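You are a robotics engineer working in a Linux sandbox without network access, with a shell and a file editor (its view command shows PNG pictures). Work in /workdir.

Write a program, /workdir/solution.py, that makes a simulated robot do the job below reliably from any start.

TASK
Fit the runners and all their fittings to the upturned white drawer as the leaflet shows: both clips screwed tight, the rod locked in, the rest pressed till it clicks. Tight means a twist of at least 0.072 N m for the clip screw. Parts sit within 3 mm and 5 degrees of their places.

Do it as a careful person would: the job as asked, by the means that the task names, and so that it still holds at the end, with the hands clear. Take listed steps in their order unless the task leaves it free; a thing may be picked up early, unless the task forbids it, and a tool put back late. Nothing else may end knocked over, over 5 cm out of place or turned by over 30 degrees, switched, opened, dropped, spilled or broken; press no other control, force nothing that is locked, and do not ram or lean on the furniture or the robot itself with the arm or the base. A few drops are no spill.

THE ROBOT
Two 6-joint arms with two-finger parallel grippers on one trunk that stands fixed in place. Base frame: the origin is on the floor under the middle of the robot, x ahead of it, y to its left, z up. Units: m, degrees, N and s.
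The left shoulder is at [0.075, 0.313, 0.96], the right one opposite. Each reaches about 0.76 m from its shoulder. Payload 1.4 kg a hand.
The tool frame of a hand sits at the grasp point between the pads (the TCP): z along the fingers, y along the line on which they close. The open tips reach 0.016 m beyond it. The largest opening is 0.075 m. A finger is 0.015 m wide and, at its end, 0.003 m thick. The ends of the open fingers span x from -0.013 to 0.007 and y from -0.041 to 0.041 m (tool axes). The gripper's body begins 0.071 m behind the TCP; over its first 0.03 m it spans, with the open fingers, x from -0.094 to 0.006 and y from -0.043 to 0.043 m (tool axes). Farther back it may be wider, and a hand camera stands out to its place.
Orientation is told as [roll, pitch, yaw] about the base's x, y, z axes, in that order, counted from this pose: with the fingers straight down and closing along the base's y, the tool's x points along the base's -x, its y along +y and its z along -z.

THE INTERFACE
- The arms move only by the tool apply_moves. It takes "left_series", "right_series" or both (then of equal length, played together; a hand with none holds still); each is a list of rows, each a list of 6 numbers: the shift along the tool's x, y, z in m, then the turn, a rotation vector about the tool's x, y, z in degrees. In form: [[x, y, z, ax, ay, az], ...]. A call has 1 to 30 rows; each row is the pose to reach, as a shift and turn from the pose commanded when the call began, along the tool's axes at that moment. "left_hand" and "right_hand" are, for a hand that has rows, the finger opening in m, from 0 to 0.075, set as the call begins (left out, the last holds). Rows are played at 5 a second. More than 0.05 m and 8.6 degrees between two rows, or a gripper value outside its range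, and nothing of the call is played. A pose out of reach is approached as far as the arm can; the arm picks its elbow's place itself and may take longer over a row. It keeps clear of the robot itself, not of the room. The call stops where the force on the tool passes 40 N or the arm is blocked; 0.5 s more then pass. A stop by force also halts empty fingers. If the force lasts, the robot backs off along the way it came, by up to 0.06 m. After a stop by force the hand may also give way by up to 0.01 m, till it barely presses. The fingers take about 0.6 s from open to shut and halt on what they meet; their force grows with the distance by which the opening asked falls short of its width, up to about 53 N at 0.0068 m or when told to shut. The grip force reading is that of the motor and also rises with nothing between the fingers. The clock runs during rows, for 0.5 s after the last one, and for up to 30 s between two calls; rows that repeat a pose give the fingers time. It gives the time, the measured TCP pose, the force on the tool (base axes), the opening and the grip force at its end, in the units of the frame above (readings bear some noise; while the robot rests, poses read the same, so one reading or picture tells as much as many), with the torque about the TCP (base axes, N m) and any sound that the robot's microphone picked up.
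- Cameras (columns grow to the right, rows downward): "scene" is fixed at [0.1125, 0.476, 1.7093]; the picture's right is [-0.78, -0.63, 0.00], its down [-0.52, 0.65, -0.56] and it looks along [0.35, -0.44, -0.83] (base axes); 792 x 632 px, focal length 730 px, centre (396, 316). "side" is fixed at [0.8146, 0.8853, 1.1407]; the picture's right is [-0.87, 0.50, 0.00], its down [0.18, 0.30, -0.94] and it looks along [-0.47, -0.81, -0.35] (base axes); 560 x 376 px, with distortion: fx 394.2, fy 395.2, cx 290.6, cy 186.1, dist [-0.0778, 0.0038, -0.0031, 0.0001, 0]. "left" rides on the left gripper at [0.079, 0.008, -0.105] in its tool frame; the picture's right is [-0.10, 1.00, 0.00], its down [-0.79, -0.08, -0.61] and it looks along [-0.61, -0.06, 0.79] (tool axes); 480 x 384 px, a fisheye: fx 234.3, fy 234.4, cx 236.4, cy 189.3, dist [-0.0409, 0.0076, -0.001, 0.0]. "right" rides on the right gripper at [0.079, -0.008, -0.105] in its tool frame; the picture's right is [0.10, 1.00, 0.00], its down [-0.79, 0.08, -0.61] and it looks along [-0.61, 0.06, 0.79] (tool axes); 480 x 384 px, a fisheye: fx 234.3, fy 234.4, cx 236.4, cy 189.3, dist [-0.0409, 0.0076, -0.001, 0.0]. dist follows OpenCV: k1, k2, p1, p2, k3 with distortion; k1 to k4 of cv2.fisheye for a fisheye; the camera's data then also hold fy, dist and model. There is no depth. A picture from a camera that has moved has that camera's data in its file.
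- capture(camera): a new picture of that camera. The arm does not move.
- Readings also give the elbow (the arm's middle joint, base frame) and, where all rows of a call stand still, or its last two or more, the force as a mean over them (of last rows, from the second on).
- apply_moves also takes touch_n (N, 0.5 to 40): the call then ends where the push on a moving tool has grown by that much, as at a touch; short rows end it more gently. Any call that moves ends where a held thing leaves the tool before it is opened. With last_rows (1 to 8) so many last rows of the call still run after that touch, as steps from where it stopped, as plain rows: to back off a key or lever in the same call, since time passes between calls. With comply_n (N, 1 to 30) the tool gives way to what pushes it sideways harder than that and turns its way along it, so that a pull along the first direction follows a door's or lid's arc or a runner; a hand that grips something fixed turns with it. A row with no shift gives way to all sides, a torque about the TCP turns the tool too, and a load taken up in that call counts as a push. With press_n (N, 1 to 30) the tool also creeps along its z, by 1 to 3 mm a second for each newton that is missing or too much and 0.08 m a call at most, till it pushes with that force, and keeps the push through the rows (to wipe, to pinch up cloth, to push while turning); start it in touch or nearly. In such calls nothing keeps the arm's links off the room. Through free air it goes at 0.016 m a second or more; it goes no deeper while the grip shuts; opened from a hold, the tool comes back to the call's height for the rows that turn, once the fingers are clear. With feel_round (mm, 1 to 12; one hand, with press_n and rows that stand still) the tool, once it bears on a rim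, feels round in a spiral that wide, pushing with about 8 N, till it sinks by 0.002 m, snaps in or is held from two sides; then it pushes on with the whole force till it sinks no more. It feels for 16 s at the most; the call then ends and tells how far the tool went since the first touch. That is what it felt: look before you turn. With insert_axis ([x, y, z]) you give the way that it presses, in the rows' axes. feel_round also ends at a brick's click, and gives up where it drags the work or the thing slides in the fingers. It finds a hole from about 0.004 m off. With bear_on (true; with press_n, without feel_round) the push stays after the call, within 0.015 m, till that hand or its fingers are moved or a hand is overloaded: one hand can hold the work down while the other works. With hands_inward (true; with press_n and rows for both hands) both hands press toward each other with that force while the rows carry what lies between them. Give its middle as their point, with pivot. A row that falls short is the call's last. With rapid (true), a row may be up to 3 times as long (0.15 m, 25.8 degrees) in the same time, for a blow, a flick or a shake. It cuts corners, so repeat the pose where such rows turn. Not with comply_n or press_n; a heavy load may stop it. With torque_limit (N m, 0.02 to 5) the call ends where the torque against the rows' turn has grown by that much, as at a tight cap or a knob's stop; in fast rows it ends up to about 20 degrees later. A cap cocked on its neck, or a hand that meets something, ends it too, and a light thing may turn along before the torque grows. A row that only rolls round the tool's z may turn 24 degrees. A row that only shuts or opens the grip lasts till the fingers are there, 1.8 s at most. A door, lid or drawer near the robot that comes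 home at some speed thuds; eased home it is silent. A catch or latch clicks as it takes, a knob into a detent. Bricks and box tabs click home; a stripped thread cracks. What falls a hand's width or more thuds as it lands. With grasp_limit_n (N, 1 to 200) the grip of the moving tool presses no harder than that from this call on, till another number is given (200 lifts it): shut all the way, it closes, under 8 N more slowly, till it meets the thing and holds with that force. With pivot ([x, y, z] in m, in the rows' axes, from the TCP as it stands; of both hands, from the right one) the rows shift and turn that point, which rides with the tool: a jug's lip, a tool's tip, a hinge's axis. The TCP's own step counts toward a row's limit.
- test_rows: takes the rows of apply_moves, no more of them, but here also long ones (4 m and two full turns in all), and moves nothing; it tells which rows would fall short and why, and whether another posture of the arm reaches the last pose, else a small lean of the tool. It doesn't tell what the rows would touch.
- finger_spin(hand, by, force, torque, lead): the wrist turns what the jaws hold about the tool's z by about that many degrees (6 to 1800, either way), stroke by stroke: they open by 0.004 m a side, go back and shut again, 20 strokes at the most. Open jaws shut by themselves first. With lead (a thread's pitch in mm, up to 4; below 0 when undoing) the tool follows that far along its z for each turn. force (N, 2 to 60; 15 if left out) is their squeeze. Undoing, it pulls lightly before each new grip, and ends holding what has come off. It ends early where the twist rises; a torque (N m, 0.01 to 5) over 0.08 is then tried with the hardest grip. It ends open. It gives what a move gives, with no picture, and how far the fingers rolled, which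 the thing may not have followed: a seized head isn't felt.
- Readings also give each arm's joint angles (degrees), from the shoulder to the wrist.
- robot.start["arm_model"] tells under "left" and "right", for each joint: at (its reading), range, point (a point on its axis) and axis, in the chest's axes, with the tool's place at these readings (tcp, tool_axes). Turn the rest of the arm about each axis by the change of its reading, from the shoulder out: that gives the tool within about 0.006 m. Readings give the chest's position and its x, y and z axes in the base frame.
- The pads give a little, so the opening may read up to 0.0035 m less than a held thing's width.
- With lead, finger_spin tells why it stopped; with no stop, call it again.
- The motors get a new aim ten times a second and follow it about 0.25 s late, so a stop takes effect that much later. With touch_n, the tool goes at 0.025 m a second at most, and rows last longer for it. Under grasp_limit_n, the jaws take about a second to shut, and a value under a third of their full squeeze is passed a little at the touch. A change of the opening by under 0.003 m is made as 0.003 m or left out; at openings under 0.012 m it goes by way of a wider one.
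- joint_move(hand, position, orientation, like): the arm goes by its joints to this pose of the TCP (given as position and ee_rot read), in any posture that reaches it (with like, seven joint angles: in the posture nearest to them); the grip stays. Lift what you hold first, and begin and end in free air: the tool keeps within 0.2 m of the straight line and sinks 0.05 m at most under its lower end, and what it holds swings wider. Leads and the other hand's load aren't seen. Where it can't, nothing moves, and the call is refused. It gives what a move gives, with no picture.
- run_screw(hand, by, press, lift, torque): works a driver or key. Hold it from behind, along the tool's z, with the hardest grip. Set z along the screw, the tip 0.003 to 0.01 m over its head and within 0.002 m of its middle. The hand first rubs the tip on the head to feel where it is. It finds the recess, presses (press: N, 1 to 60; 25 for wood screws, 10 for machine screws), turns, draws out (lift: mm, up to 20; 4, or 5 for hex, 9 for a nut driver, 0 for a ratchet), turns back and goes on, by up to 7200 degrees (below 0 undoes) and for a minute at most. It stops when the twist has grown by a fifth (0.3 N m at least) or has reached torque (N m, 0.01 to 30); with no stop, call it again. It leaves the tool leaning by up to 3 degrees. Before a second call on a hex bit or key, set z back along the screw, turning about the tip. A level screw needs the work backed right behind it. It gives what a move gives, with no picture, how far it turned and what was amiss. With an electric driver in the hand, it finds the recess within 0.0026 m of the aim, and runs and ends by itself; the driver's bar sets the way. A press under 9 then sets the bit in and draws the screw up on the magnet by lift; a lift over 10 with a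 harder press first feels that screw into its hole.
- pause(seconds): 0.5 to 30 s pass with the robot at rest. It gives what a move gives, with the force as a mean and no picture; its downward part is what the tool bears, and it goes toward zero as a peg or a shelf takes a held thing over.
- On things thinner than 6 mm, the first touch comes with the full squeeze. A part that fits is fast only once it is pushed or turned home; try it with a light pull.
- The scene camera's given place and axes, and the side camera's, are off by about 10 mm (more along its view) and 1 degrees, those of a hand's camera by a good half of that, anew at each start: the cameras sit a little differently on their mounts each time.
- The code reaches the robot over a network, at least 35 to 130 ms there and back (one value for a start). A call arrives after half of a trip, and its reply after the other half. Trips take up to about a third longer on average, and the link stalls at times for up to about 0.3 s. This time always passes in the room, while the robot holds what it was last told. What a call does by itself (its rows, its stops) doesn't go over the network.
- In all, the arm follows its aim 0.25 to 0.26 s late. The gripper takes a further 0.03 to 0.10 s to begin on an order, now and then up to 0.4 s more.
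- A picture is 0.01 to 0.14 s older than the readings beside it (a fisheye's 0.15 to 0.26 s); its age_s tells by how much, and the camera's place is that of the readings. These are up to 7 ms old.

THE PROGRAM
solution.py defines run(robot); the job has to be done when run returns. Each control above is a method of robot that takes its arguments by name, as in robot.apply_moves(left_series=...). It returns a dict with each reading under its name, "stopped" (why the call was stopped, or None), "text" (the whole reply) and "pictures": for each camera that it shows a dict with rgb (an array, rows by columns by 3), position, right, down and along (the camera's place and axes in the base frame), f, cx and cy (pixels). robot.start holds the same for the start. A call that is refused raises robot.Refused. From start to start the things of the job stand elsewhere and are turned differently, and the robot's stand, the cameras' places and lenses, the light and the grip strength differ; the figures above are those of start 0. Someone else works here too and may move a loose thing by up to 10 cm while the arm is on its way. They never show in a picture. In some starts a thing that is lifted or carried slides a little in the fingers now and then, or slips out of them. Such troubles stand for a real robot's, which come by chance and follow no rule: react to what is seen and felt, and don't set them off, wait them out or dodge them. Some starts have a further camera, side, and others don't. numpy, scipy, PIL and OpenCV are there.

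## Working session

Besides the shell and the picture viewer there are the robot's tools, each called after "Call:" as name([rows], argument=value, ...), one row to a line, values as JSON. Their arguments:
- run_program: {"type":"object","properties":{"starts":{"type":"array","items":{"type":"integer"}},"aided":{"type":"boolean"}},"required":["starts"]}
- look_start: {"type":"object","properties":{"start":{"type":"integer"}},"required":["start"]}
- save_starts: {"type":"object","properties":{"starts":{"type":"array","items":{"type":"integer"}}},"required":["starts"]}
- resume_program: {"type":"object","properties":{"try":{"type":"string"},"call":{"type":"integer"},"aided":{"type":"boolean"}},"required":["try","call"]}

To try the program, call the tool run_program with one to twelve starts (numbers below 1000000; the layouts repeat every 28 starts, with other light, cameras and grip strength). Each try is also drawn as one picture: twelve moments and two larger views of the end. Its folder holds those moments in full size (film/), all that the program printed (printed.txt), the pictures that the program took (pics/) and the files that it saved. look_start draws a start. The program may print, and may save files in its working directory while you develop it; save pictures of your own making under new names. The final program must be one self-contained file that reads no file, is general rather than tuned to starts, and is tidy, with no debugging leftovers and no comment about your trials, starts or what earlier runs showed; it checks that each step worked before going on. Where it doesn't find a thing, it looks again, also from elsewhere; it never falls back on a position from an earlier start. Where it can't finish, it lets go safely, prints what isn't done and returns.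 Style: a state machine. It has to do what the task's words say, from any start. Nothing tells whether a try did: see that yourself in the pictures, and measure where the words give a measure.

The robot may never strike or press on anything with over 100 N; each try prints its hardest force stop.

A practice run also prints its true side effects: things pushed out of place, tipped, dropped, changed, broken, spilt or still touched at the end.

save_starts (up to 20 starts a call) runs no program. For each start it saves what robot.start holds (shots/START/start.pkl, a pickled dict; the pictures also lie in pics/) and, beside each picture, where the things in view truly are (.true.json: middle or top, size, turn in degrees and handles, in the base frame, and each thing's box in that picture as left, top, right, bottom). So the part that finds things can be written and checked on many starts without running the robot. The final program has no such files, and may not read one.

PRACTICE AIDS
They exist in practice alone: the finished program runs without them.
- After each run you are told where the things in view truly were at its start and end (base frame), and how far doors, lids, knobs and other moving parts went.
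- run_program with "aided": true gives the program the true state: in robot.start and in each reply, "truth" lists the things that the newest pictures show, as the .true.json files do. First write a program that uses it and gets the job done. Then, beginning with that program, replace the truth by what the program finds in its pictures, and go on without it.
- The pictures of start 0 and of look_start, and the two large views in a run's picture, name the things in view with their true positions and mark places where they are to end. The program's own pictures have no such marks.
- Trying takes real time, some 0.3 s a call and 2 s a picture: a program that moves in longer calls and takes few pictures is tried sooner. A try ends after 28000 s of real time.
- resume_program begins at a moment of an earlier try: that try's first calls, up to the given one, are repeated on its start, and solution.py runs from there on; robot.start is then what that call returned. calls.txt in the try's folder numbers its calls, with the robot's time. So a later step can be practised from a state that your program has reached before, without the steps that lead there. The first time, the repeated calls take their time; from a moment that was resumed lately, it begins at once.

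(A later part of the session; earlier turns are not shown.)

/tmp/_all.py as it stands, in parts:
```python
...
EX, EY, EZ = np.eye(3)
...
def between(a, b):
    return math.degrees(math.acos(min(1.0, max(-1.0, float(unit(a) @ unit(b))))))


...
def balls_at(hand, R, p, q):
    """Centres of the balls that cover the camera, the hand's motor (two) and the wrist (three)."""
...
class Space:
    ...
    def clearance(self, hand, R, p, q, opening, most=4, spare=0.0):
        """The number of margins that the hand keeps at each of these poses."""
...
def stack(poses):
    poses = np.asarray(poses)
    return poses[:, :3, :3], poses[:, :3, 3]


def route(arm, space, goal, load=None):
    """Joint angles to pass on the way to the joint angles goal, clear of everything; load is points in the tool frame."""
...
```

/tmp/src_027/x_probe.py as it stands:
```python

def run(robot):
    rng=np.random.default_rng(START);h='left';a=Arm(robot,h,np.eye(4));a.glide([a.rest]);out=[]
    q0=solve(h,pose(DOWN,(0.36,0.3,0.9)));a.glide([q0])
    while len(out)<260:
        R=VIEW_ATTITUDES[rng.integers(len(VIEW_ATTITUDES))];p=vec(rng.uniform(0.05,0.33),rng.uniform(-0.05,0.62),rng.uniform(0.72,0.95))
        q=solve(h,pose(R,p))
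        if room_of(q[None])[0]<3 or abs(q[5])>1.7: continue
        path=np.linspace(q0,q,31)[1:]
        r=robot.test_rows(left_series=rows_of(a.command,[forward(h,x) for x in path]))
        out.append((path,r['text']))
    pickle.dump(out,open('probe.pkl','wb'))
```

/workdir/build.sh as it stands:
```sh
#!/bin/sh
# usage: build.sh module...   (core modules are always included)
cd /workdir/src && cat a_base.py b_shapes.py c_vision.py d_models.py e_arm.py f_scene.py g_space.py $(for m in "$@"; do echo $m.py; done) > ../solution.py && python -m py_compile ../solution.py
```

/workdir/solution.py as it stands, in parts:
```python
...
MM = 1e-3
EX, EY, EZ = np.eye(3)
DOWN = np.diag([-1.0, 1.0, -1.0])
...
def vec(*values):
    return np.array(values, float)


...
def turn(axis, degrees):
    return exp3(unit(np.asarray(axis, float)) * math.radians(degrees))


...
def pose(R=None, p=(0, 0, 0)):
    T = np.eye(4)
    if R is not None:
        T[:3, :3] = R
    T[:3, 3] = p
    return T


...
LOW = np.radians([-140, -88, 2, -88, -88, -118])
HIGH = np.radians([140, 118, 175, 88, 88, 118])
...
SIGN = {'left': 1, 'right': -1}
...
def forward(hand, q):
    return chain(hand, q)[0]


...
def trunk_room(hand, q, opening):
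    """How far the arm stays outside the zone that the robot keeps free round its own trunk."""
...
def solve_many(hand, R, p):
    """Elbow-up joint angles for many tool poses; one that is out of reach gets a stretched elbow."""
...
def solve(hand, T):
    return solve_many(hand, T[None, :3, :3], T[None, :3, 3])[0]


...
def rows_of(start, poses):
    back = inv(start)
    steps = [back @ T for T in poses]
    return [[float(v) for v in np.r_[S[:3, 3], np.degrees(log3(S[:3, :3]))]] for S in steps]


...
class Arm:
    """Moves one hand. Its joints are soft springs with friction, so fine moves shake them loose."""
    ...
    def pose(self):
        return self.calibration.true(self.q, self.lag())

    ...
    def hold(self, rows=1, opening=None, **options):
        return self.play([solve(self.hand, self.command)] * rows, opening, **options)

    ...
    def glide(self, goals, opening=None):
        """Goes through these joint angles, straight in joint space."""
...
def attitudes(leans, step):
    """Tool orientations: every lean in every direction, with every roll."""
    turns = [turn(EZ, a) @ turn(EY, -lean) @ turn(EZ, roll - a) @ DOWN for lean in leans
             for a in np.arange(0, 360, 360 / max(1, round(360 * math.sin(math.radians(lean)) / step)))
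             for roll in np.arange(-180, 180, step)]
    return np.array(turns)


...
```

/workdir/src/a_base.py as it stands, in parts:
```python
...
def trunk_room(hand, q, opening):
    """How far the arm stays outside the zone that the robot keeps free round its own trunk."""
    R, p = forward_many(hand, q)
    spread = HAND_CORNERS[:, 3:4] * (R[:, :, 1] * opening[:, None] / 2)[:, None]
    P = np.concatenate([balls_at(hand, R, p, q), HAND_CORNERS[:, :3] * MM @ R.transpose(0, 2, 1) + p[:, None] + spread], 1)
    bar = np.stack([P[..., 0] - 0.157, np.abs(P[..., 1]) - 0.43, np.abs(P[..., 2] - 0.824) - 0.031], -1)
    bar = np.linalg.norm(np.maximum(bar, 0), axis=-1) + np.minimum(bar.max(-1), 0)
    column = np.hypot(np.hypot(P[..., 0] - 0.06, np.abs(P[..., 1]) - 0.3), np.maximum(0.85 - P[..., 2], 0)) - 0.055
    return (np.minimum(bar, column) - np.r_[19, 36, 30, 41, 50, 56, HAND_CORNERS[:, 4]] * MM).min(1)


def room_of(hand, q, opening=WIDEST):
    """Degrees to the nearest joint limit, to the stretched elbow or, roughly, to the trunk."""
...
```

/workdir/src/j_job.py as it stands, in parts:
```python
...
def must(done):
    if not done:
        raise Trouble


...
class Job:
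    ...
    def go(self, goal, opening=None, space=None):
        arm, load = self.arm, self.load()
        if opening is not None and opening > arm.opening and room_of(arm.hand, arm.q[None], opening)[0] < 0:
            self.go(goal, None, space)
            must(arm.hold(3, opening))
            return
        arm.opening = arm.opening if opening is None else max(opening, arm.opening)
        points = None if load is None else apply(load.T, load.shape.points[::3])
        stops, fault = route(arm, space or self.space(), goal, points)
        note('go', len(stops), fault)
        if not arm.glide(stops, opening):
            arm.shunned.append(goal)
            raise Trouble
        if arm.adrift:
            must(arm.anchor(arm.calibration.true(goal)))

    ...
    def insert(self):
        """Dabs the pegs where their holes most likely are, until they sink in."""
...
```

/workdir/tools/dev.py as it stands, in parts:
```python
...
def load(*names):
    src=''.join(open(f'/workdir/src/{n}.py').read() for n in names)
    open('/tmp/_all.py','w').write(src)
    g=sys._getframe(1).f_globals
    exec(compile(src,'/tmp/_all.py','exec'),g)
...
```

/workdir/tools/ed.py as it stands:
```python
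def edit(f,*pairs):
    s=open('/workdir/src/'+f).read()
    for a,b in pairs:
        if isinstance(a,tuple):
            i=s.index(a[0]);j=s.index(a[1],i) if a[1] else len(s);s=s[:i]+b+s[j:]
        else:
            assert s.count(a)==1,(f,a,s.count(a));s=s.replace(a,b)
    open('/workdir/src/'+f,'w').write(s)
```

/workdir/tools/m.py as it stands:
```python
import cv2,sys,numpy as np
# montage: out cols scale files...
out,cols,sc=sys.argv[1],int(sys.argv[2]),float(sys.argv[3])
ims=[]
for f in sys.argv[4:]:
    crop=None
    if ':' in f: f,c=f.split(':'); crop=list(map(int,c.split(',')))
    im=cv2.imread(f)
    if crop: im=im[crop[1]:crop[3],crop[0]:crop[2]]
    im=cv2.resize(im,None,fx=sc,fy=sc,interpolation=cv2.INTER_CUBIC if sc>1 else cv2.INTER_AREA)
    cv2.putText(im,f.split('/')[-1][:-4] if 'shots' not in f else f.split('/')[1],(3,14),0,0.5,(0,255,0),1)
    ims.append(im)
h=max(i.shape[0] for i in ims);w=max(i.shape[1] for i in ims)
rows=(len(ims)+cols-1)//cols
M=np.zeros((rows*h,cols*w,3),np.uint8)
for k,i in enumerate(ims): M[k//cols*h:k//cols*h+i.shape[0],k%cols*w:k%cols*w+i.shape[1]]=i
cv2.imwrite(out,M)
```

```bash
cd /workdir && cat src/x_probe.py; ls tools v/*.pk* 2>/dev/null | tr '\n' ' '; ls runs | head -80 | tr '\n' ' '; grep -rl "test_rows" runs/*/calls.txt | head; grep -n "robot's body" runs/038_start61[016]/log.txt runs/038_start621/log.txt runs/036_start525/log.txt runs/036_start511/log.txt | sed -e "s/{.*: \"//" | cut -c1-150; grep -B6 "robot's body)" runs/034_start431/log.txt runs/037_start601/log.txt | cut -c1-200
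```

```text
def run(robot):
    h='left';a=Arm(robot,h);a.glide([a.rest]);b=Arm(robot,'right');b.glide([b.rest]);out=[]
    q0=solve(h,pose(DOWN,(0.33,0.42,0.92)));a.glide([q0]);A=attitudes(range(15,50,3),5);A=A[(A[:,2,0]>0.1)&(np.abs(A[:,2,1])<0.3)]
    for opening in(0.016,0.075):
        a.hold(4,opening);rng=np.random.default_rng(1);n=0
        while n<110:
            R=A[rng.integers(len(A))];y=rng.uniform(0.3,0.47);xs=np.linspace(0.215,0.131,29)
            P=np.c_[xs,0*xs+y,0*xs+0.724]-R@vec(0,0,.008);q=solve_many(h,np.repeat(R[None],29,0),P)
            if np.degrees(np.minimum(q-LOW,HIGH-q).min())<3 or trunk_room(h,q[:1])[0]<0.012 or trunk_room(h,q[-1:])[0]>-0.01: continue
            r=robot.test_rows(left_series=rows_of(a.command,[forward(h,x) for x in [(q[0]+q0)/2]+list(q)]))
            out.append((opening,q,r['text']));n+=1
    pickle.dump(out,open('probe.pkl','wb'))
v/cams.pkl v/fk.pkl v/grip.pkl v/grip2.pkl v/loose.pkl v/scene.pkl  tools: __pycache__ a.py anch.py b.py ba.py brief.py c.py c2.py c3.py c4.py camlow.py crops.py dev.py e.py ed.py fake.py final.py fit_grip.py fit_grip2.py fit_scene.py gm.py jumps.py lays.py lg.sh loose.py m.py o1.py o2.py pm.py st.py sv.py t1.py t_all.py t_block.py t_board.py t_chain.py t_crop.py t_far.py t_far2.py t_hook9.py t_leaf.py t_mount.py t_new.py t_plan.py t_rake.py t_ramp.py t_reg.py t_remedy.py t_right.py t_rod.py t_rub.py t_run.py t_run2.py t_seat.py t_sight.py t_sight2.py t_split.py t_spots.py t_stuck.py t_tip.py t_trunk.py t_trunk2.py v_spots.py vq.py zv.py 003_start15 004_start0 005_start15 005_start20 006_start20 007_start16 008_start10 009_start10 010_start10 010_start16 011_start16 012_start1 012_start2 012_start3 012_start4 012_start5 012_start6 012_start7 013_start10 013_start38 014_start10 014_start122 014_start150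 014_start38 014_start66 014_start94 015_start196 015_start197 015_start198 015_start199 015_start200 015_start201 015_start202 015_start203 015_start204 015_start205 015_start206 015_start207 016_start196 017_start53 017_start55 017_start66 017_start83 018_start53 018_start55 018_start66 018_start83 019_start55 020_start66 021_start66 022_start53 022_start66 023_start53 024_start1 024_start30 024_start33 024_start4 025_start1 025_start30 025_start33 026_start1 026_start30 027_start0 027_start14 027_start15 027_start19 027_start22 027_start25 027_start3 027_start4 028_start0 028_start1 028_start26 029_start0 029_start26 030_start1124 030_start1134 030_start1140 030_start280 030_start283 runs/004_start0/calls.txt
runs/016_start196/calls.txt
runs/019_start55/calls.txt
runs/032_start14/calls.txt
runs/038_start610/log.txt:41:   #41 t=72 apply_moves row 17 (row 17: the arm would meet the robot's body; short by 0.004 m and 0.0 degrees)"}
runs/038_start610/log.txt:42:   #42 t=73 apply_moves row 1 (row 1: the arm would meet the robot's body; short by 0.004 m and 0.0 degrees)"}
runs/038_start610/log.txt:43:   #43 t=73 apply_moves row 1 (row 1: the arm would meet the robot's body; short by 0.003 m and 0.0 degrees)"}
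runs/038_start611/log.txt:310:   #443 t=959 apply_moves row 1 (row 1: the arm would meet the robot's body; short by 0.004 m and 0.0 degrees)"}
runs/038_start611/log.txt:311:   #444 t=960 apply_moves row 1 (row 1: the arm would meet the robot's body; short by 0.004 m and 0.0 degrees)"}
runs/038_start616/log.txt:1081:   #1099 t=2417 apply_moves row 18 (row 18: the arm would meet the robot's body; short by 0.003 m and 0.0 degrees)"}
runs/038_start616/log.txt:1082:   #1100 t=2418 apply_moves row 1 (row 1: the arm would meet the robot's body; short by 0.019 m and 0.0 degrees)"}
runs/038_start616/log.txt:1083:   #1101 t=2419 apply_moves row 1 (row 1: the arm would meet the robot's body; short by 0.033 m and 0.0 degrees)"}
runs/038_start621/log.txt:949:   #1029 t=2273 apply_moves row 1 (row 1: the arm would meet the robot's body; short by 0.004 m and 0.0 degrees)"}
runs/038_start621/log.txt:950:   #1030 t=2274 apply_moves row 1 (row 1: the arm would meet the robot's body; short by 0.004 m and 0.0 degrees)"}
runs/038_start621/log.txt:952:   #1031 t=2275 apply_moves row 1 (row 1: the arm would meet the robot's body; short by 0.005 m and 1.0 degrees)"}
runs/038_start621/log.txt:953:   #1032 t=2276 apply_moves row 1 (row 1: the arm would meet the robot's body; short by 0.005 m and 1.0 degrees)"}
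runs/038_start621/log.txt:955:   #1033 t=2276 apply_moves row 1 (row 1: the arm would meet the robot's body; short by 0.01 m and 2.0 degrees)"}
runs/038_start621/log.txt:956:   #1034 t=2277 apply_moves row 1 (row 1: the arm would meet the robot's body; short by 0.01 m and 2.0 degrees)"}
runs/036_start525/log.txt:401:   #376 t=755 apply_moves row 1 (row 1: the arm would meet the robot's body; short by 0.007 m and 1.0 degrees)"}
runs/036_start525/log.txt:402:   #377 t=756 apply_moves row 1 (row 1: the arm would meet the robot's body; short by 0.007 m and 1.0 degrees)"}
runs/036_start511/log.txt:320:   #365 t=697 apply_moves row 1 (row 1: the arm would meet the robot's body; short by 0.005 m and 0.0 degrees)"}
runs/036_start511/log.txt:321:   #366 t=698 apply_moves row 1 (row 1: the arm would meet the robot's body; short by 0.005 m and 0.0 degrees)"}
runs/036_start511/log.txt:323:   #367 t=699 apply_moves row 1 (row 1: the arm would meet the robot's body; short by 0.005 m and 1.0 degrees)"}
runs/036_start511/log.txt:324:   #368 t=700 apply_moves row 1 (row 1: the arm would meet the robot's body; short by 0.005 m and 1.0 degrees)"}
runs/036_start511/log.txt:326:   #369 t=700 apply_moves row 1 (row 1: the arm would meet the robot's body; short by 0.006 m and 1.0 degrees)"}
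runs/036_start511/log.txt:327:   #370 t=701 apply_moves row 1 (row 1: the arm would meet the robot's body; short by 0.006 m and 1.0 degrees)"}
runs/034_start431/log.txt-   #727 t=1581 apply_moves {'left hand out of reach, approached as far as the arm can': "row 1 (row 1: the arm would meet the robot's body; short by 0.027 m and 0.0 degrees)"
runs/034_start431/log.txt- 1581 TROUBLE grasp Trouble() (grasp hover)
runs/034_start431/log.txt- 1595 anchor [-3.1 -0.1 -4.3 10.3 1.5 -4.8] 2.3
runs/034_start431/log.txt- 1595 == left buffer loose 6 #734 [-220.3 186.0 7.7] tilt 90
runs/034_start431/log.txt- 1595 take L 4.8/6.9 w16 o30 lean50c cz0.0 tip [0.5 0.0 5.4] c [0.0 1.0 0.0] 
runs/034_start431/log.txt- 1595 go 4 7.703
runs/034_start431/log.txt:   #736 t=1607 apply_moves {'stopped': "stopped in row 7 (left hand): the force on the tool passed its limit at 42 N (the readings are from after the stop) (hand on the robot
--
runs/037_start601/log.txt-   #843 t=1793 apply_moves {'left hand out of reach, approached as far as the arm can': "row 1 (row 1: the arm would meet the robot's body; short by 0.023 m and 0.0 degrees)"
runs/037_start601/log.txt-   #844 t=1794 apply_moves {'left hand out of reach, approached as far as the arm can': "row 1 (row 1: the arm would meet the robot's body; short by 0.047 m and 1.0 degrees)"
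runs/037_start601/log.txt- 1794 TROUBLE lay Trouble() (lay hover)
runs/037_start601/log.txt- 1806 anchor [-3.4 -0.7 -4.6 10.5 0.1 -5.2] 2.19
runs/037_start601/log.txt- 1806 leave (2 lean61c cz0.0 [-88.8 298.0 24.0] tilt 0)
runs/037_start601/log.txt- 1806 go 1 0
runs/037_start601/log.txt:   #851 t=1807 apply_moves {'stopped': "stopped in row 3 (left hand): the force on the tool passed its limit at 40 N (the readings are from after the stop) (hand on the robot
```

```bash
cd /workdir && cat > src/x_probe2.py <<'EOF'

def run(robot):
    arms={h:Arm(robot,h) for h in SIGN};out=[];rng=np.random.default_rng(1)
    for a in arms.values(): a.glide([a.rest])
    A=attitudes(range(0,75,3),5);A=A[(A[:,0,0]<0.05)&(A[:,2,0]<0.3)&(np.abs(A[:,2,1])<0.8)]
    for h,a in arms.items():
        q0=solve(h,pose(turn(EY,-35)@DOWN,(0.42,0.36*SIGN[h],0.95)));a.glide([q0]);a.hold(4,0.03);n=0
        while n<200:
            R=A[rng.integers(len(A))];xs=np.linspace(0.225,0.171,28);y=rng.uniform(0.1,0.42)*SIGN[h];z=rng.uniform(0.77,0.875)
            P=np.c_[xs,0*xs+y,0*xs+z]-R@vec(87,8.5*SIGN[h],-115)*MM;q=solve_many(h,np.repeat(R[None],28,0),P)
            if np.degrees(np.minimum(q-LOW,HIGH-q).min())<3 or trunk_room(h,q[:1],vec(0.03))[0]<0.02 or P[0,2]<0.73: continue
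            r=robot.test_rows(**{h+'_series':rows_of(a.command,[forward(h,x) for x in [(2*q0+q[0])/3,(q0+2*q[0])/3]+list(q)])})
            out.append((h,q,r['text']));n+=1
        a.glide([a.rest])
    pickle.dump(out,open('probe.pkl','wb'))
EOF
sh build.sh x_dev x_probe2; tail -3 solution.py | cut -c1-100
```

```text
            out.append((h,q,r['text']));n+=1
        a.glide([a.rest])
    pickle.dump(out,open('probe.pkl','wb'))
```

Call:
run_program(starts=[0], aided=true)

```text
start 0: the program ran to its end; ended at 77 s after 408 calls; force stops 0; side effects: none; picture: runs/039_start0/film.png
truly, at the start (base frame, m): left locking clip middle [0.388, 0.34, 0.741], turned -90.0 degrees; right locking clip middle [0.388, -0.23, 0.741], turned -90.0 degrees; pinion rod middle [0.503, 0.451, 0.756], turned 0.0 degrees; clip screw middle [0.368, 0.4, 0.739], turned -90.0 degrees; release lever middle [0.7, 0.24, 0.727], turned -86.0 degrees; height wheel middle [0.423, 0.4, 0.739], turned -90.0 degrees; left runner middle [0.503, 0.267, 0.754], turned -90.0 degrees; end buffer middle [0.691, 0.403, 0.728], turned 44.0 degrees; soft close damper middle [0.568, 0.33, 0.743], turned -90.0 degrees; white rod bearing middle [0.701, 0.15, 0.731], turned -22.0 degrees; rod lock middle [0.608, 0.385, 0.74], turned -90.0 degrees; clip screw middle [0.368, -0.29, 0.739], turned -90.0 degrees; release lever middle [0.472, -0.23, 0.743], turned -90.0 degrees; height wheel middle [0.423, -0.29, 0.739], turned -90.0 degrees; right runner middle [0.503, -0.157, 0.754], turned -90.0 degrees; end buffer middle [0.696, -0.283, 0.728], turned -33.0 degrees
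truly, at the end (base frame, m): left locking clip middle [0.388, 0.34, 0.741], turned -90.0 degrees; right locking clip middle [0.388, -0.23, 0.741], turned -90.0 degrees; pinion rod middle [0.503, 0.451, 0.756], turned 0.0 degrees; clip screw middle [0.368, 0.4, 0.739], turned -90.0 degrees; release lever middle [0.7, 0.24, 0.727], turned -86.0 degrees; height wheel middle [0.423, 0.4, 0.739], turned -90.0 degrees; left runner middle [0.503, 0.267, 0.754], turned -90.0 degrees; end buffer middle [0.691, 0.403, 0.728], turned 44.0 degrees; soft close damper middle [0.568, 0.33, 0.743], turned -90.0 degrees; white rod bearing middle [0.701, 0.15, 0.731], turned -22.0 degrees; rod lock middle [0.608, 0.385, 0.74], turned -90.0 degrees; clip screw middle [0.368, -0.29, 0.739], turned -90.0 degrees; release lever middle [0.472, -0.23, 0.743], turned -90.0 degrees; height wheel middle [0.423, -0.29, 0.739], turned -90.0 degrees; right runner middle [0.503, -0.157, 0.754], turned -90.0 degrees; end buffer middle [0.696, -0.283, 0.728], turned -33.0 degrees
```

```bash
cd /workdir && export OMP_NUM_THREADS=1 && cat > tools/t_probe2.py <<'EOF'
import sys,re,pickle
sys.path.insert(0,'/workdir/tools')
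from dev import *
load('a_base')
np.set_printoptions(precision=2,suppress=True,linewidth=200)
D=pickle.load(open('/workdir/runs/039_start0/probe.pkl','rb'))
if len(sys.argv)>1:
    for d in D[:3]: print(d[2][:700])
rows=[]
for h,q,text in D:
    m=[int(x) for x in re.findall(r"row (\d+): the arm would meet the robot's body",text)]
    k=min(m)-3 if m else None
    if k is not None and k<0: continue
    Q=q[min(k,27) if m else 27];T=forward(h,Q);P=balls_at(h,T[None,:3,:3],T[None,:3,3],Q[None])[0][0]
    rows.append((h,Q,k is not None,trunk_room(h,Q[None],vec(0.03))[0]*1e3,P,T[:3,:3]@vec(.61,0,-.79),between(T[:3,2],-EZ)))
print(len(rows),sum(r[2] for r in rows))
hit=[r for r in rows if r[2]]
print('model room at refusal',np.percentile([r[3] for r in hit],(0,5,25,50,75,95,100)))
for r in sorted(hit,key=lambda r:-r[3])[:25]: print(r[0],round(r[3],1),r[4]*1e3,r[5],round(r[6]))
EOF
python tools/t_probe2.py 1
```

```text
left hand would fall short: row 26, 27, 28, 29, 30 (row 26: the arm would meet the robot's body; short by 0.003 m and 0.0 degrees; no clear posture reaches the last pose from here; it does with the tool turned by [0.0, 15.0, -1.0] degrees about the base axes)
left hand would fall short: row 27, 28, 29, 30 (row 27: the arm would meet the robot's body; short by 0.005 m and 0.0 degrees; no clear posture reaches the last pose from here; it does with the tool turned by [-7.0, 3.0, -13.0] degrees about the base axes)
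left hand would fall short: row 27, 28, 29, 30 (row 27: the arm would meet the robot's body; short by 0.004 m and 0.0 degrees; no clear posture reaches the last pose from here; it does with the tool turned by [-12.0, 3.0, -9.0] degrees about the base axes)
400 307
model room at refusal [-25.42  -5.66  -2.46   1.     1.1    3.     7.  ]
right 7.0 [ 183.   -213.97  839.45] [-0.77 -0.63 -0.02] 60
left 5.0 [181.   137.44 825.07] [-0.89  0.43  0.16] 51
right 5.0 [ 181.   -339.93  852.01] [-0.77  0.61  0.17] 57
right 5.0 [ 181.   -173.4   817.58] [-0.61 -0.78  0.1 ] 48
left 5.0 [181.   168.87 837.13] [-0.9   0.27 -0.33] 72
left 5.0 [181.   102.34 815.73] [-0.92  0.38  0.01] 63
left 5.0 [181.   396.58 835.34] [-0.72 -0.66  0.21] 51
left 5.0 [181.   357.92 833.62] [-0.52 -0.77  0.37] 42
right 5.0 [ 181.   -192.7   828.08] [-0.75 -0.58  0.3 ] 45
left 4.4 [173.   367.99 775.87] [-0.84 -0.53  0.14] 48
left 3.7 [173.   107.64 776.88] [-0.84  0.53 -0.05] 63
right 3.3 [ 179.   -101.49  858.72] [-0.92 -0.39 -0.08] 69
left 3.2 [171.   351.68 775.76] [-0.96 -0.15  0.21] 42
right 3.1 [ 179.   -244.45  857.06] [-0.64  0.76 -0.12] 60
right 3.1 [ 179.   -254.67  856.83] [-0.65  0.69 -0.31] 72
right 3.0 [ 179.   -112.95  855.56] [-0.69  0.67  0.28] 36
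left 3.0 [179.   375.13 802.13] [-0.89 -0.16  0.43] 51
right 3.0 [ 179.   -330.16  836.37] [-0.6   0.53  0.6 ] 24
right 3.0 [ 179.   -238.02  824.  ] [-0.85  0.19  0.49] 45
right 3.0 [ 179.   -204.91  827.61] [-0.83 -0.41  0.37] 42
right 3.0 [ 179.   -188.54  838.55] [-0.75  0.65 -0.08] 57
left 3.0 [179.   234.16 797.82] [-0.86 -0.41  0.29] 36
right 3.0 [ 179.   -252.13  852.37] [-0.53  0.53  0.66] 18
left 3.0 [179.   403.57 802.74] [-0.86 -0.37  0.34] 42
left 3.0 [179.   165.11 797.54] [-0.73  0.61  0.32] 39
```

```bash
cd /workdir && export OMP_NUM_THREADS=1 && python - <<'EOF'
import sys
sys.path.insert(0,'tools')
from ed import edit
edit('a_base.py',
('''    """How far the arm stays outside the zone that the robot keeps free round its own trunk."""''',
'''    """How far the arm stays outside the zone that the robot keeps free round its own trunk.
    The camera must not get under the crossbar at all, and needs more room when it hangs below the hand."""'''),
('''    bar = np.stack([P[..., 0] - 0.157,''','''    P[:, 0, 2] = np.maximum(P[:, 0, 2], 0.824)
    bar = np.stack([P[..., 0] - 0.157,'''),
('''    column = np.hypot(np.hypot(P[..., 0] - 0.06''','''    bar[:, 0] -= 0.021 * np.clip(-R[:, 2, 0], 0, 0.75)
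    column = np.hypot(np.hypot(P[..., 0] - 0.06'''))
edit('j_job.py',
('''        arm, load = self.arm, self.load()
        if opening is not None and opening > arm.opening and room_of(arm.hand, arm.q[None], opening)[0] < 0:
            self.go(goal, None, space)
            must(arm.hold(3, opening))
            return
''','''        """Goes to these joint angles; fingers that have no room to open here are opened there."""
        arm, load, space, q = self.arm, self.load(), space or self.space(), self.arm.q[None]
        if opening is not None and opening > arm.opening:
            if room_of(arm.hand, q, opening)[0] < 0 or space.clearance(arm.hand, *stack([arm.pose()]), q, opening)[0] < 2:
                self.go(goal, None, space)
                must(arm.hold(3, opening))
                return
'''),
('route(arm, space or self.space(), goal, points)','route(arm, space, goal, points)'))
EOF
python tools/t_probe2.py | head -8
F='s/{.stopped.: //;s/; the commanded pose.*//'
sed -n 356,390p runs/038_start610/log.txt | sed -e "$F" | cut -c1-200; echo; sed -n 360,410p runs/038_start613/log.txt | sed -e "$F" | cut -c1-200
```

```text
400 307
model room at refusal [-25.42 -18.75 -12.98  -9.37  -5.76  -0.65   3.  ]
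left 3.0 [179.   142.11 845.19] [-0.51 -0.4   0.76] 18
left 2.9 [179.   225.92 849.18] [-0.71 -0.06  0.7 ] 27
left 2.1 [179.   203.07 826.88] [-0.81 -0.12  0.57] 51
left 1.3 [179.   251.39 831.86] [-0.82 -0.25  0.51] 45
right 1.0 [ 177.   -402.12  849.03] [-0.61  0.29  0.74] 36
left 1.0 [177.   178.58 850.69] [-0.51  0.37  0.77] 15
 1082 == right wheel loose 0 #483 [-184.5 -266.8 8.1] tilt 39
 1082 take R 7.4/14.5 w22 o36 lean11f cz0.0 tip [0.9 0.0 5.5] c [0.0 1.0 0.0] 
 1082 == left bearing loose 0 #483 [193.3 66.3 11.3] tilt 90
 1082 take L 5.6/14.7 w36 o42 lean40c cz-0.2 tip [-8.9 -0.3 17.0] c [0.7 -0.2 0.7] ROUGH
 1082 == right wheel loose 0 #483 [-184.5 -266.8 8.1] tilt 39
 1082 take R 7.4/14.5 w22 o36 lean11f cz0.0 tip [0.9 0.0 5.5] c [0.0 1.0 0.0] 
 1082 drag right 0.03 lean25f cz0.0 [-76.1 -395.0 30.0]
 1082 go 3 0
 1108   view 74 #485 0.64 [-0.4 -0.5 -0.3 -0.0 -0.2 -0.0]
 1118 reach 3 [5.9 -1.7 1.1] [-2.5 1.8 7.2] [0.2 3.0 0.9 -0.1 0.0 0.3]
 1119 TROUBLE drag Trouble() (drag)
 1125 == right wheel loose 0 #493 [-184.5 -266.8 8.1] tilt 39
 1125 take R 7.4/14.5 w22 o36 lean11f cz0.0 tip [0.9 0.0 5.5] c [0.0 1.0 0.0] 
 1125 drag right 0.03 lean25f cz0.0 [-76.1 -395.0 30.0]
 1125 go 1 0
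 1131   view 75 #495 0.67 [-0.3 0.9 -0.2 0.0 0.1 0.1]
 1145 reach 5 [5.3 -0.4 0.9] [-3.0 2.1 7.6] [0.2 3.0 0.9 -0.1 0.0 0.3]
 1146 TROUBLE drag Trouble() (drag)
 1152 == right wheel loose 0 #505 [-184.5 -266.8 8.1] tilt 39
 1152 take R 7.4/14.5 w22 o36 lean11f cz0.0 tip [0.9 0.0 5.5] c [0.0 1.0 0.0] 
 1152 drag right 0.03 lean25f cz0.0 [-76.1 -395.0 30.0]
 1152 go 1 0
 1158   view 76 #507 0.67 [-0.1 0.1 0.0 -0.0 0.1 0.1]
 1168 reach 3 [4.6 -2.4 1.0] [-2.3 1.2 6.3] [0.2 3.0 0.9 -0.1 0.0 0.3]
 1169 TROUBLE drag Trouble() (drag)
 1175 == right wheel loose 0 #515 [-184.5 -266.8 8.1] tilt 39
 1175 take R 7.4/14.5 w22 o36 lean11f cz0.0 tip [0.9 0.0 5.5] c [0.0 1.0 0.0] 
 1175 drag right 0.03 lean25f cz0.0 [-76.1 -395.0 30.0]
 1175 go 1 0
 1180   view 77 #517 0.61 [-0.6 -1.2 -0.0 0.0 0.0 -0.3]
 1188 reach 2 [6.0 -1.4 0.7] [1.9 0.1 1.2] [0.2 3.0 0.9 -0.1 0.0 0.3]
 1191 pull 6 0.8207 [-10.2 3.8 -9.9] 0.0458
 1192 pull 7 1.174 [-13.2 3.1 -10.0] 0.0458
 1193 pull 8 1.666 [-15.5 4.0 -10.1] 0.0458
 1194 pull 8 9.821 [-12.9 1.1 -10.2] 0.0458

 1139   view 73 #501 0.56 [0.2 -0.1 0.2 0.1 0.1 0.0]
 1139 held 0 0 0 [-0.0 0.0 -0.0 0.0 0.0 0.0] tilt 90/90 ERR[-0.5 1.2 -0.3]
 1142 leave (0 lean40c cz0.0 [-82.0 304.6 28.8] tilt 90)
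 1142 go 5 0
 1148   view 74 #504 0.61 [0.7 0.2 -0.2 0.0 -0.2 0.1]
 1148 held 0.46 0.46 122 [0.0 -0.2 -0.0 -0.1 0.4 -0.3] tilt 89/89 ERR[-0.0 -0.2 0.0]
   #505 t=1151 apply_moves 'stopped in row 11 (left hand): the force on the tool passed its limit at 40 N (the readings are from after the stop)
 1151 TROUBLE lay Trouble() (lay)
 1164 anchor [-4.3 -1.5 0.4 2.0 -1.1 1.0] 2.021
 1164 leave (0 lean40c cz0.0 [-82.0 304.6 28.8] tilt 90)
 1164 go 1 0
 1165   view 75 #513 0.6 [0.3 0.0 -0.0 0.1 -0.0 0.0]
 1165 held 0.51 0.51 120 [0.0 -0.0 0.0 0.0 -0.0 -0.2] tilt 89/89 ERR[0.7 -0.0 -0.1]
 1176 laid [-89.2 300.6 28.9] TRUE([-89.0 298.0 29.0] -159 90)
 1176 go 5 0
 1181   view 76 #519 0.63 [0.7 -1.1 -0.3 0.1 0.0 -0.2]
 1181 go 4 0
 1185   view 77 #521 0.63 [0.6 0.4 -0.3 0.0 -0.1 0.1]
 1185 sighting ((left bearing 0.82)) 0.07 tilt 91/90 ERR[0.3 0.2 -0.0]
 1185 == right wheel loose 0 #521 [-183.8 -332.3 8.5] tilt 43
 1185 take R 6.5/7.9 w22 o27 lean20f cz-0.3 tip [-1.7 0.0 5.2] c [0.0 1.0 0.0] 
 1185 go 1 0
 1191 drag right 0.0228 lean25f cz0.0 [-76.1 -395.0 30.0]
 1191 go 1 0
 1194   view 78 #524 0.61 [-0.7 -0.8 -0.4 -0.1 -0.1 -0.1]
 1206 reach 4 [-0.8 8.3 6.0] [-1.8 7.2 6.1] [1.3 1.5 1.5 0.1 0.0 0.9]
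 1208 TROUBLE drag Trouble() (drag)
 1214 == right wheel loose 0 #533 [-183.8 -332.3 8.5] tilt 43
 1214 take R 6.5/7.9 w22 o27 lean20f cz-0.3 tip [-1.7 0.0 5.2] c [0.0 1.0 0.0] 
 1214 drag right 0.0228 lean25f cz0.0 [-76.1 -395.0 30.0]
 1214 go 1 0
 1218   view 79 #535 0.59 [0.3 0.9 -0.3 -0.0 -0.0 0.0]
 1232 reach 5 [-1.5 8.7 6.0] [-2.1 7.2 6.1] [1.3 1.5 1.5 0.1 0.0 0.9]
 1234 TROUBLE drag Trouble() (drag)
 1240 == right wheel loose 0 #545 [-183.8 -332.3 8.5] tilt 43
 1240 take R 6.5/7.9 w22 o27 lean20f cz-0.3 tip [-1.7 0.0 5.2] c [0.0 1.0 0.0] 
 1240 drag right 0.0228 lean25f cz0.0 [-76.1 -395.0 30.0]
 1240 go 1 0
 1244   view 80 #547 0.61 [0.5 0.4 0.3 -0.0 -0.1 0.1]
 1254 reach 3 [-3.2 7.5 6.2] [-3.5 7.4 6.1] [1.3 1.5 1.5 0.1 0.0 0.9]
 1256 TROUBLE drag Trouble() (drag)
 1261 == right wheel loose 0 #555 [-183.8 -332.3 8.5] tilt 43
 1261 take R 6.5/7.9 w22 o27 lean20f cz-0.3 tip [-1.7 0.0 5.2] c [0.0 1.0 0.0] 
 1261 drag right 0.0228 lean25f cz0.0 [-76.1 -395.0 30.0]
 1261 go 1 0
 1265   view 81 #557 0.61 [-0.4 0.2 -0.1 -0.1 0.0 -0.0]
 1283 reach 6 [-0.8 7.1 5.9] [2.2 5.5 0.7] [1.3 1.5 1.5 0.1 0.0 0.9]
 1286 pull 6 0.543 [-5.0 -1.8 -9.5] 0.0459
 1287 pull 7 0.932 [-7.3 -0.5 -10.1] 0.0459
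 1288 pull 8 1.319 [-10.3 -0.6 -10.0] 0.0459
 1289 pull 9 1.56 [-12.9 -0.2 -9.0] 0.0459
```

```bash
cd /workdir && F='s/{.stopped.: //;s/; the commanded pose.*//'; for x in 611:479 614:443 616:366 617:269 617:846 617:965 621:561; do s=${x%:*}; n=${x#*:}; echo "--- $s"; sed -n "$((n-7)),$((n+2))p" runs/038_start$s/log.txt | sed -e "$F" | cut -c1-190; done; grep -h "passed its limit" runs/038_start61[134678]/log.txt | sed -e "$F" | cut -c1-200
```

```text
--- 611
 1281 push 17 [-0.5 0.9 -2.6 -0.2 0.3 -0.1] [0.1 0.0 15.9] (snap) [0.0 0.0 -10.0] TRUE([-76.2 -58.3 103.0] -87 0)
 1288   view 102 #598 0.71 [0.1 -0.3 -0.1 0.0 0.1 0.1]
 1288 check 0.84 [0.1 0.4 -0.6 -0.0 0.3 -0.3] (snap) TRUE([-76.2 -58.3 103.0] -87 0)
 1288 == right wheel loose 1 #598 [197.2 -253.8 8.2] tilt 40
 1288 take R 4.1/7.5 w22 o36 lean38c cz0.3 tip [0.7 -0.0 8.4] c [0.0 1.0 0.0] 
 1288 go 4 0
   #599 t=1294 apply_moves 'stopped in row 16 (right hand): the force on the tool passed its limit at 40 N (the readings are from after the stop)
 1294 TROUBLE grasp Trouble() (grasp hover)
 1308 anchor [-1.7 -20.1 1.4 -13.6 -0.9 -1.6] 25.08
 1316 anchor [1.4 7.6 2.9 2.3 0.7 1.1] 8.639
--- 614
 1205 == right wheel loose 1 #536 [-90.5 -300.6 25.9] tilt 40
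 1205 take R 1.1/1.2 w22 o36 lean50c cz-0.2 tip [1.7 0.0 3.2] c [0.0 1.0 0.0] 
 1205 go 4 0
 1211   view 96 #538 0.62 [1.0 -0.6 0.5 0.1 -0.1 -0.1]
 1211 cover 945 824
 1211 hover 0.86 0.87 [0.9 0.5 -0.2 -0.0 0.9 0.4] tilt 39/38 ERR[1.4 0.8 -0.3]
   #539 t=1215 apply_moves 'stopped in row 15 (right hand): the force on the tool passed its limit at 40 N (the readings are from after the stop)
 1215 TROUBLE grasp Trouble() (grasp reach)
 1229 anchor [-1.8 -2.0 2.2 -1.4 -2.0 1.9] 0.6003
 1229 == right wheel loose 3 #546 [-89.6 -300.2 25.7] tilt 39
--- 616
  963 go 3 0
  969 go 1 0
  973   view 79 #438 0.2 [0.0 0.0 0.0 0.0 0.0 0.0]
  975   view 80 #440 0.69 [-3.7 -0.3 -2.5 -0.0 0.1 -0.1]
  975 cover 768 722
  975 hover 0.62 0.94 [1.1 -0.4 0.1 -0.3 0.7 0.1] tilt 90/90 ERR[1.5 -0.1 -0.8]
   #443 t=984 apply_moves 'stopped in row 7 (left hand): the force on the tool passed its limit at 40 N (the readings are from after the stop)
  984 TROUBLE grasp Trouble() (grasp reach)
  998 anchor [-0.0 6.5 9.8 -1.7 0.8 1.0] 11.83
 1007 anchor [-0.7 2.3 4.0 -1.2 -0.3 -0.6] 2.961
--- 617
  801 stroke 2185 False 0.0077 41.9 [2.5 4.0 -0.5] TRUE([-101.0 71.0 90.0] 147 0)
  814 anchor [-2.0 11.1 -18.0 19.7 -3.9 -33.7] 1.983
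  814 go 1 0
  819 go 5 0
  821   view 56 #363 0.76 [0.4 0.7 -0.1 0.0 0.1 0.0]
  827 reach 1 [2.2 -0.7 1.7] [-0.1 0.5 1.3] [1.3 0.1 2.4 -0.2 -0.0 -0.2]
   #368 t=832 apply_moves 'stopped in row 4 (left hand): the held thing left the tool
  832 TROUBLE tighten Trouble() (tighten twist trail)
  844 anchor [-1.2 0.4 -1.4 1.4 -0.3 0.1] 0.756
  844 == left screw set 3 #374 [-100.0 72.0 95.0] tilt 0
--- 617
 1892 == right lever loose 6 #886 [-27.1 -23.6 91.3] tilt 90
 1892 take R 1.0/3.8 w42 o56 lean60c cz0.0 tip [0.0 -0.9 4.8] c [1.0 0.0 0.0] 
 1892 go 4 0
 1897   view 194 #888 0.76 [0.0 0.0 0.0 0.0 0.0 0.0]
 1897 cover 0 0
 1897 hover 0 0.55 [0.0 0.0 0.0 0.0 0.0 0.0] tilt 90/90 ERR[0.1 0.3 -0.7]
   #889 t=1900 apply_moves 'stopped in row 13 (right hand): the force on the tool passed its limit at 40 N (the readings are from after the stop)
 1900 TROUBLE grasp Trouble() (grasp reach)
 1914 anchor [1.9 -3.8 5.4 2.9 4.0 4.8] 3.522
 1914 == right lever loose 8 #896 [-27.1 -23.6 91.3] tilt 90
--- 617
 2143   view 218 #1001 0.67 [-0.0 -0.6 -0.2 -0.0 -0.1 -0.0]
 2143 held 0.69 0.69 189 [-0.1 0.0 0.1 0.0 -0.0 0.0] tilt 0/0 ERR[1.2 -0.3 -0.5]
 2146 leave (-1 lean10f cz0.0 [5.0 114.0 85.0] tilt 0)
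 2146 go 3 0
 2156 anchor [8.6 7.6 6.5 -36.2 -47.6 47.8] 28.64
   #1008 t=2157 apply_moves {'left hand out of reach, approached as far as the arm can': 'row 1 (row 1: joint 4 at its end (1 is at the shoulder); short by 0.009 m and 3.0 degrees)'}
   #1009 t=2158 apply_moves 'stopped in row 1 (left hand): the held thing left the tool
 2158 TROUBLE insert Trouble() (insert hover go)
 2171 anchor [-0.9 -4.1 -3.8 -83.9 0.7 1.8] 35.57
   #1016 t=2172 apply_moves {'left hand out of reach, approached as far as the arm can': 'row 1 (row 1: joint 4 at its end (1 is at the shoulder); short by 0.008 m and 3.0 degrees)'}
--- 621
 1432 hover 0.78 1 [0.1 -0.1 -0.1 -0.2 0.1 -0.1] tilt 0/0 ERR[0.3 -0.5 -0.4]
 1438 reach 1 [-1.5 1.0 -0.6] [-0.1 -0.1 -0.7] [0.6 3.4 2.0 -1.6 -0.2 1.6]
 1439 shut 0.0256 0.026 50.4
 1439   view 123 #647 0.69 [0.4 -0.9 0.1 0.2 -0.2 -0.0]
 1439 held 0.78 0.78 217 [-0.3 -0.0 0.2 0.0 -0.3 -0.0] tilt 0/0 ERR[0.5 -0.7 -0.5]
   #648 t=1442 apply_moves 'stopped in row 9 (right hand): the held thing left the tool
 1450 anchor [-1.0 -6.9 -2.7 -1.8 -0.2 -1.9] 6.169
 1450 TROUBLE carry Trouble() (carry holding)
 1454 == right runner lost 2 #654 [0.1 -212.1 33.6] tilt 0
 1454 go 1 0
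   #599 t=1294 apply_moves 'stopped in row 16 (right hand): the force on the tool passed its limit at 40 N (the readings are from after the stop)
   #505 t=1151 apply_moves 'stopped in row 11 (left hand): the force on the tool passed its limit at 40 N (the readings are from after the stop)
   #539 t=1215 apply_moves 'stopped in row 15 (right hand): the force on the tool passed its limit at 40 N (the readings are from after the stop)
   #443 t=984 apply_moves 'stopped in row 7 (left hand): the force on the tool passed its limit at 40 N (the readings are from after the stop)
   #889 t=1900 apply_moves 'stopped in row 13 (right hand): the force on the tool passed its limit at 40 N (the readings are from after the stop)
   #800 t=1815 apply_moves "stopped in row 5 (left hand): the force on the tool passed its limit at 80 N (the readings are from after the stop) (hand on the robot's body)
```

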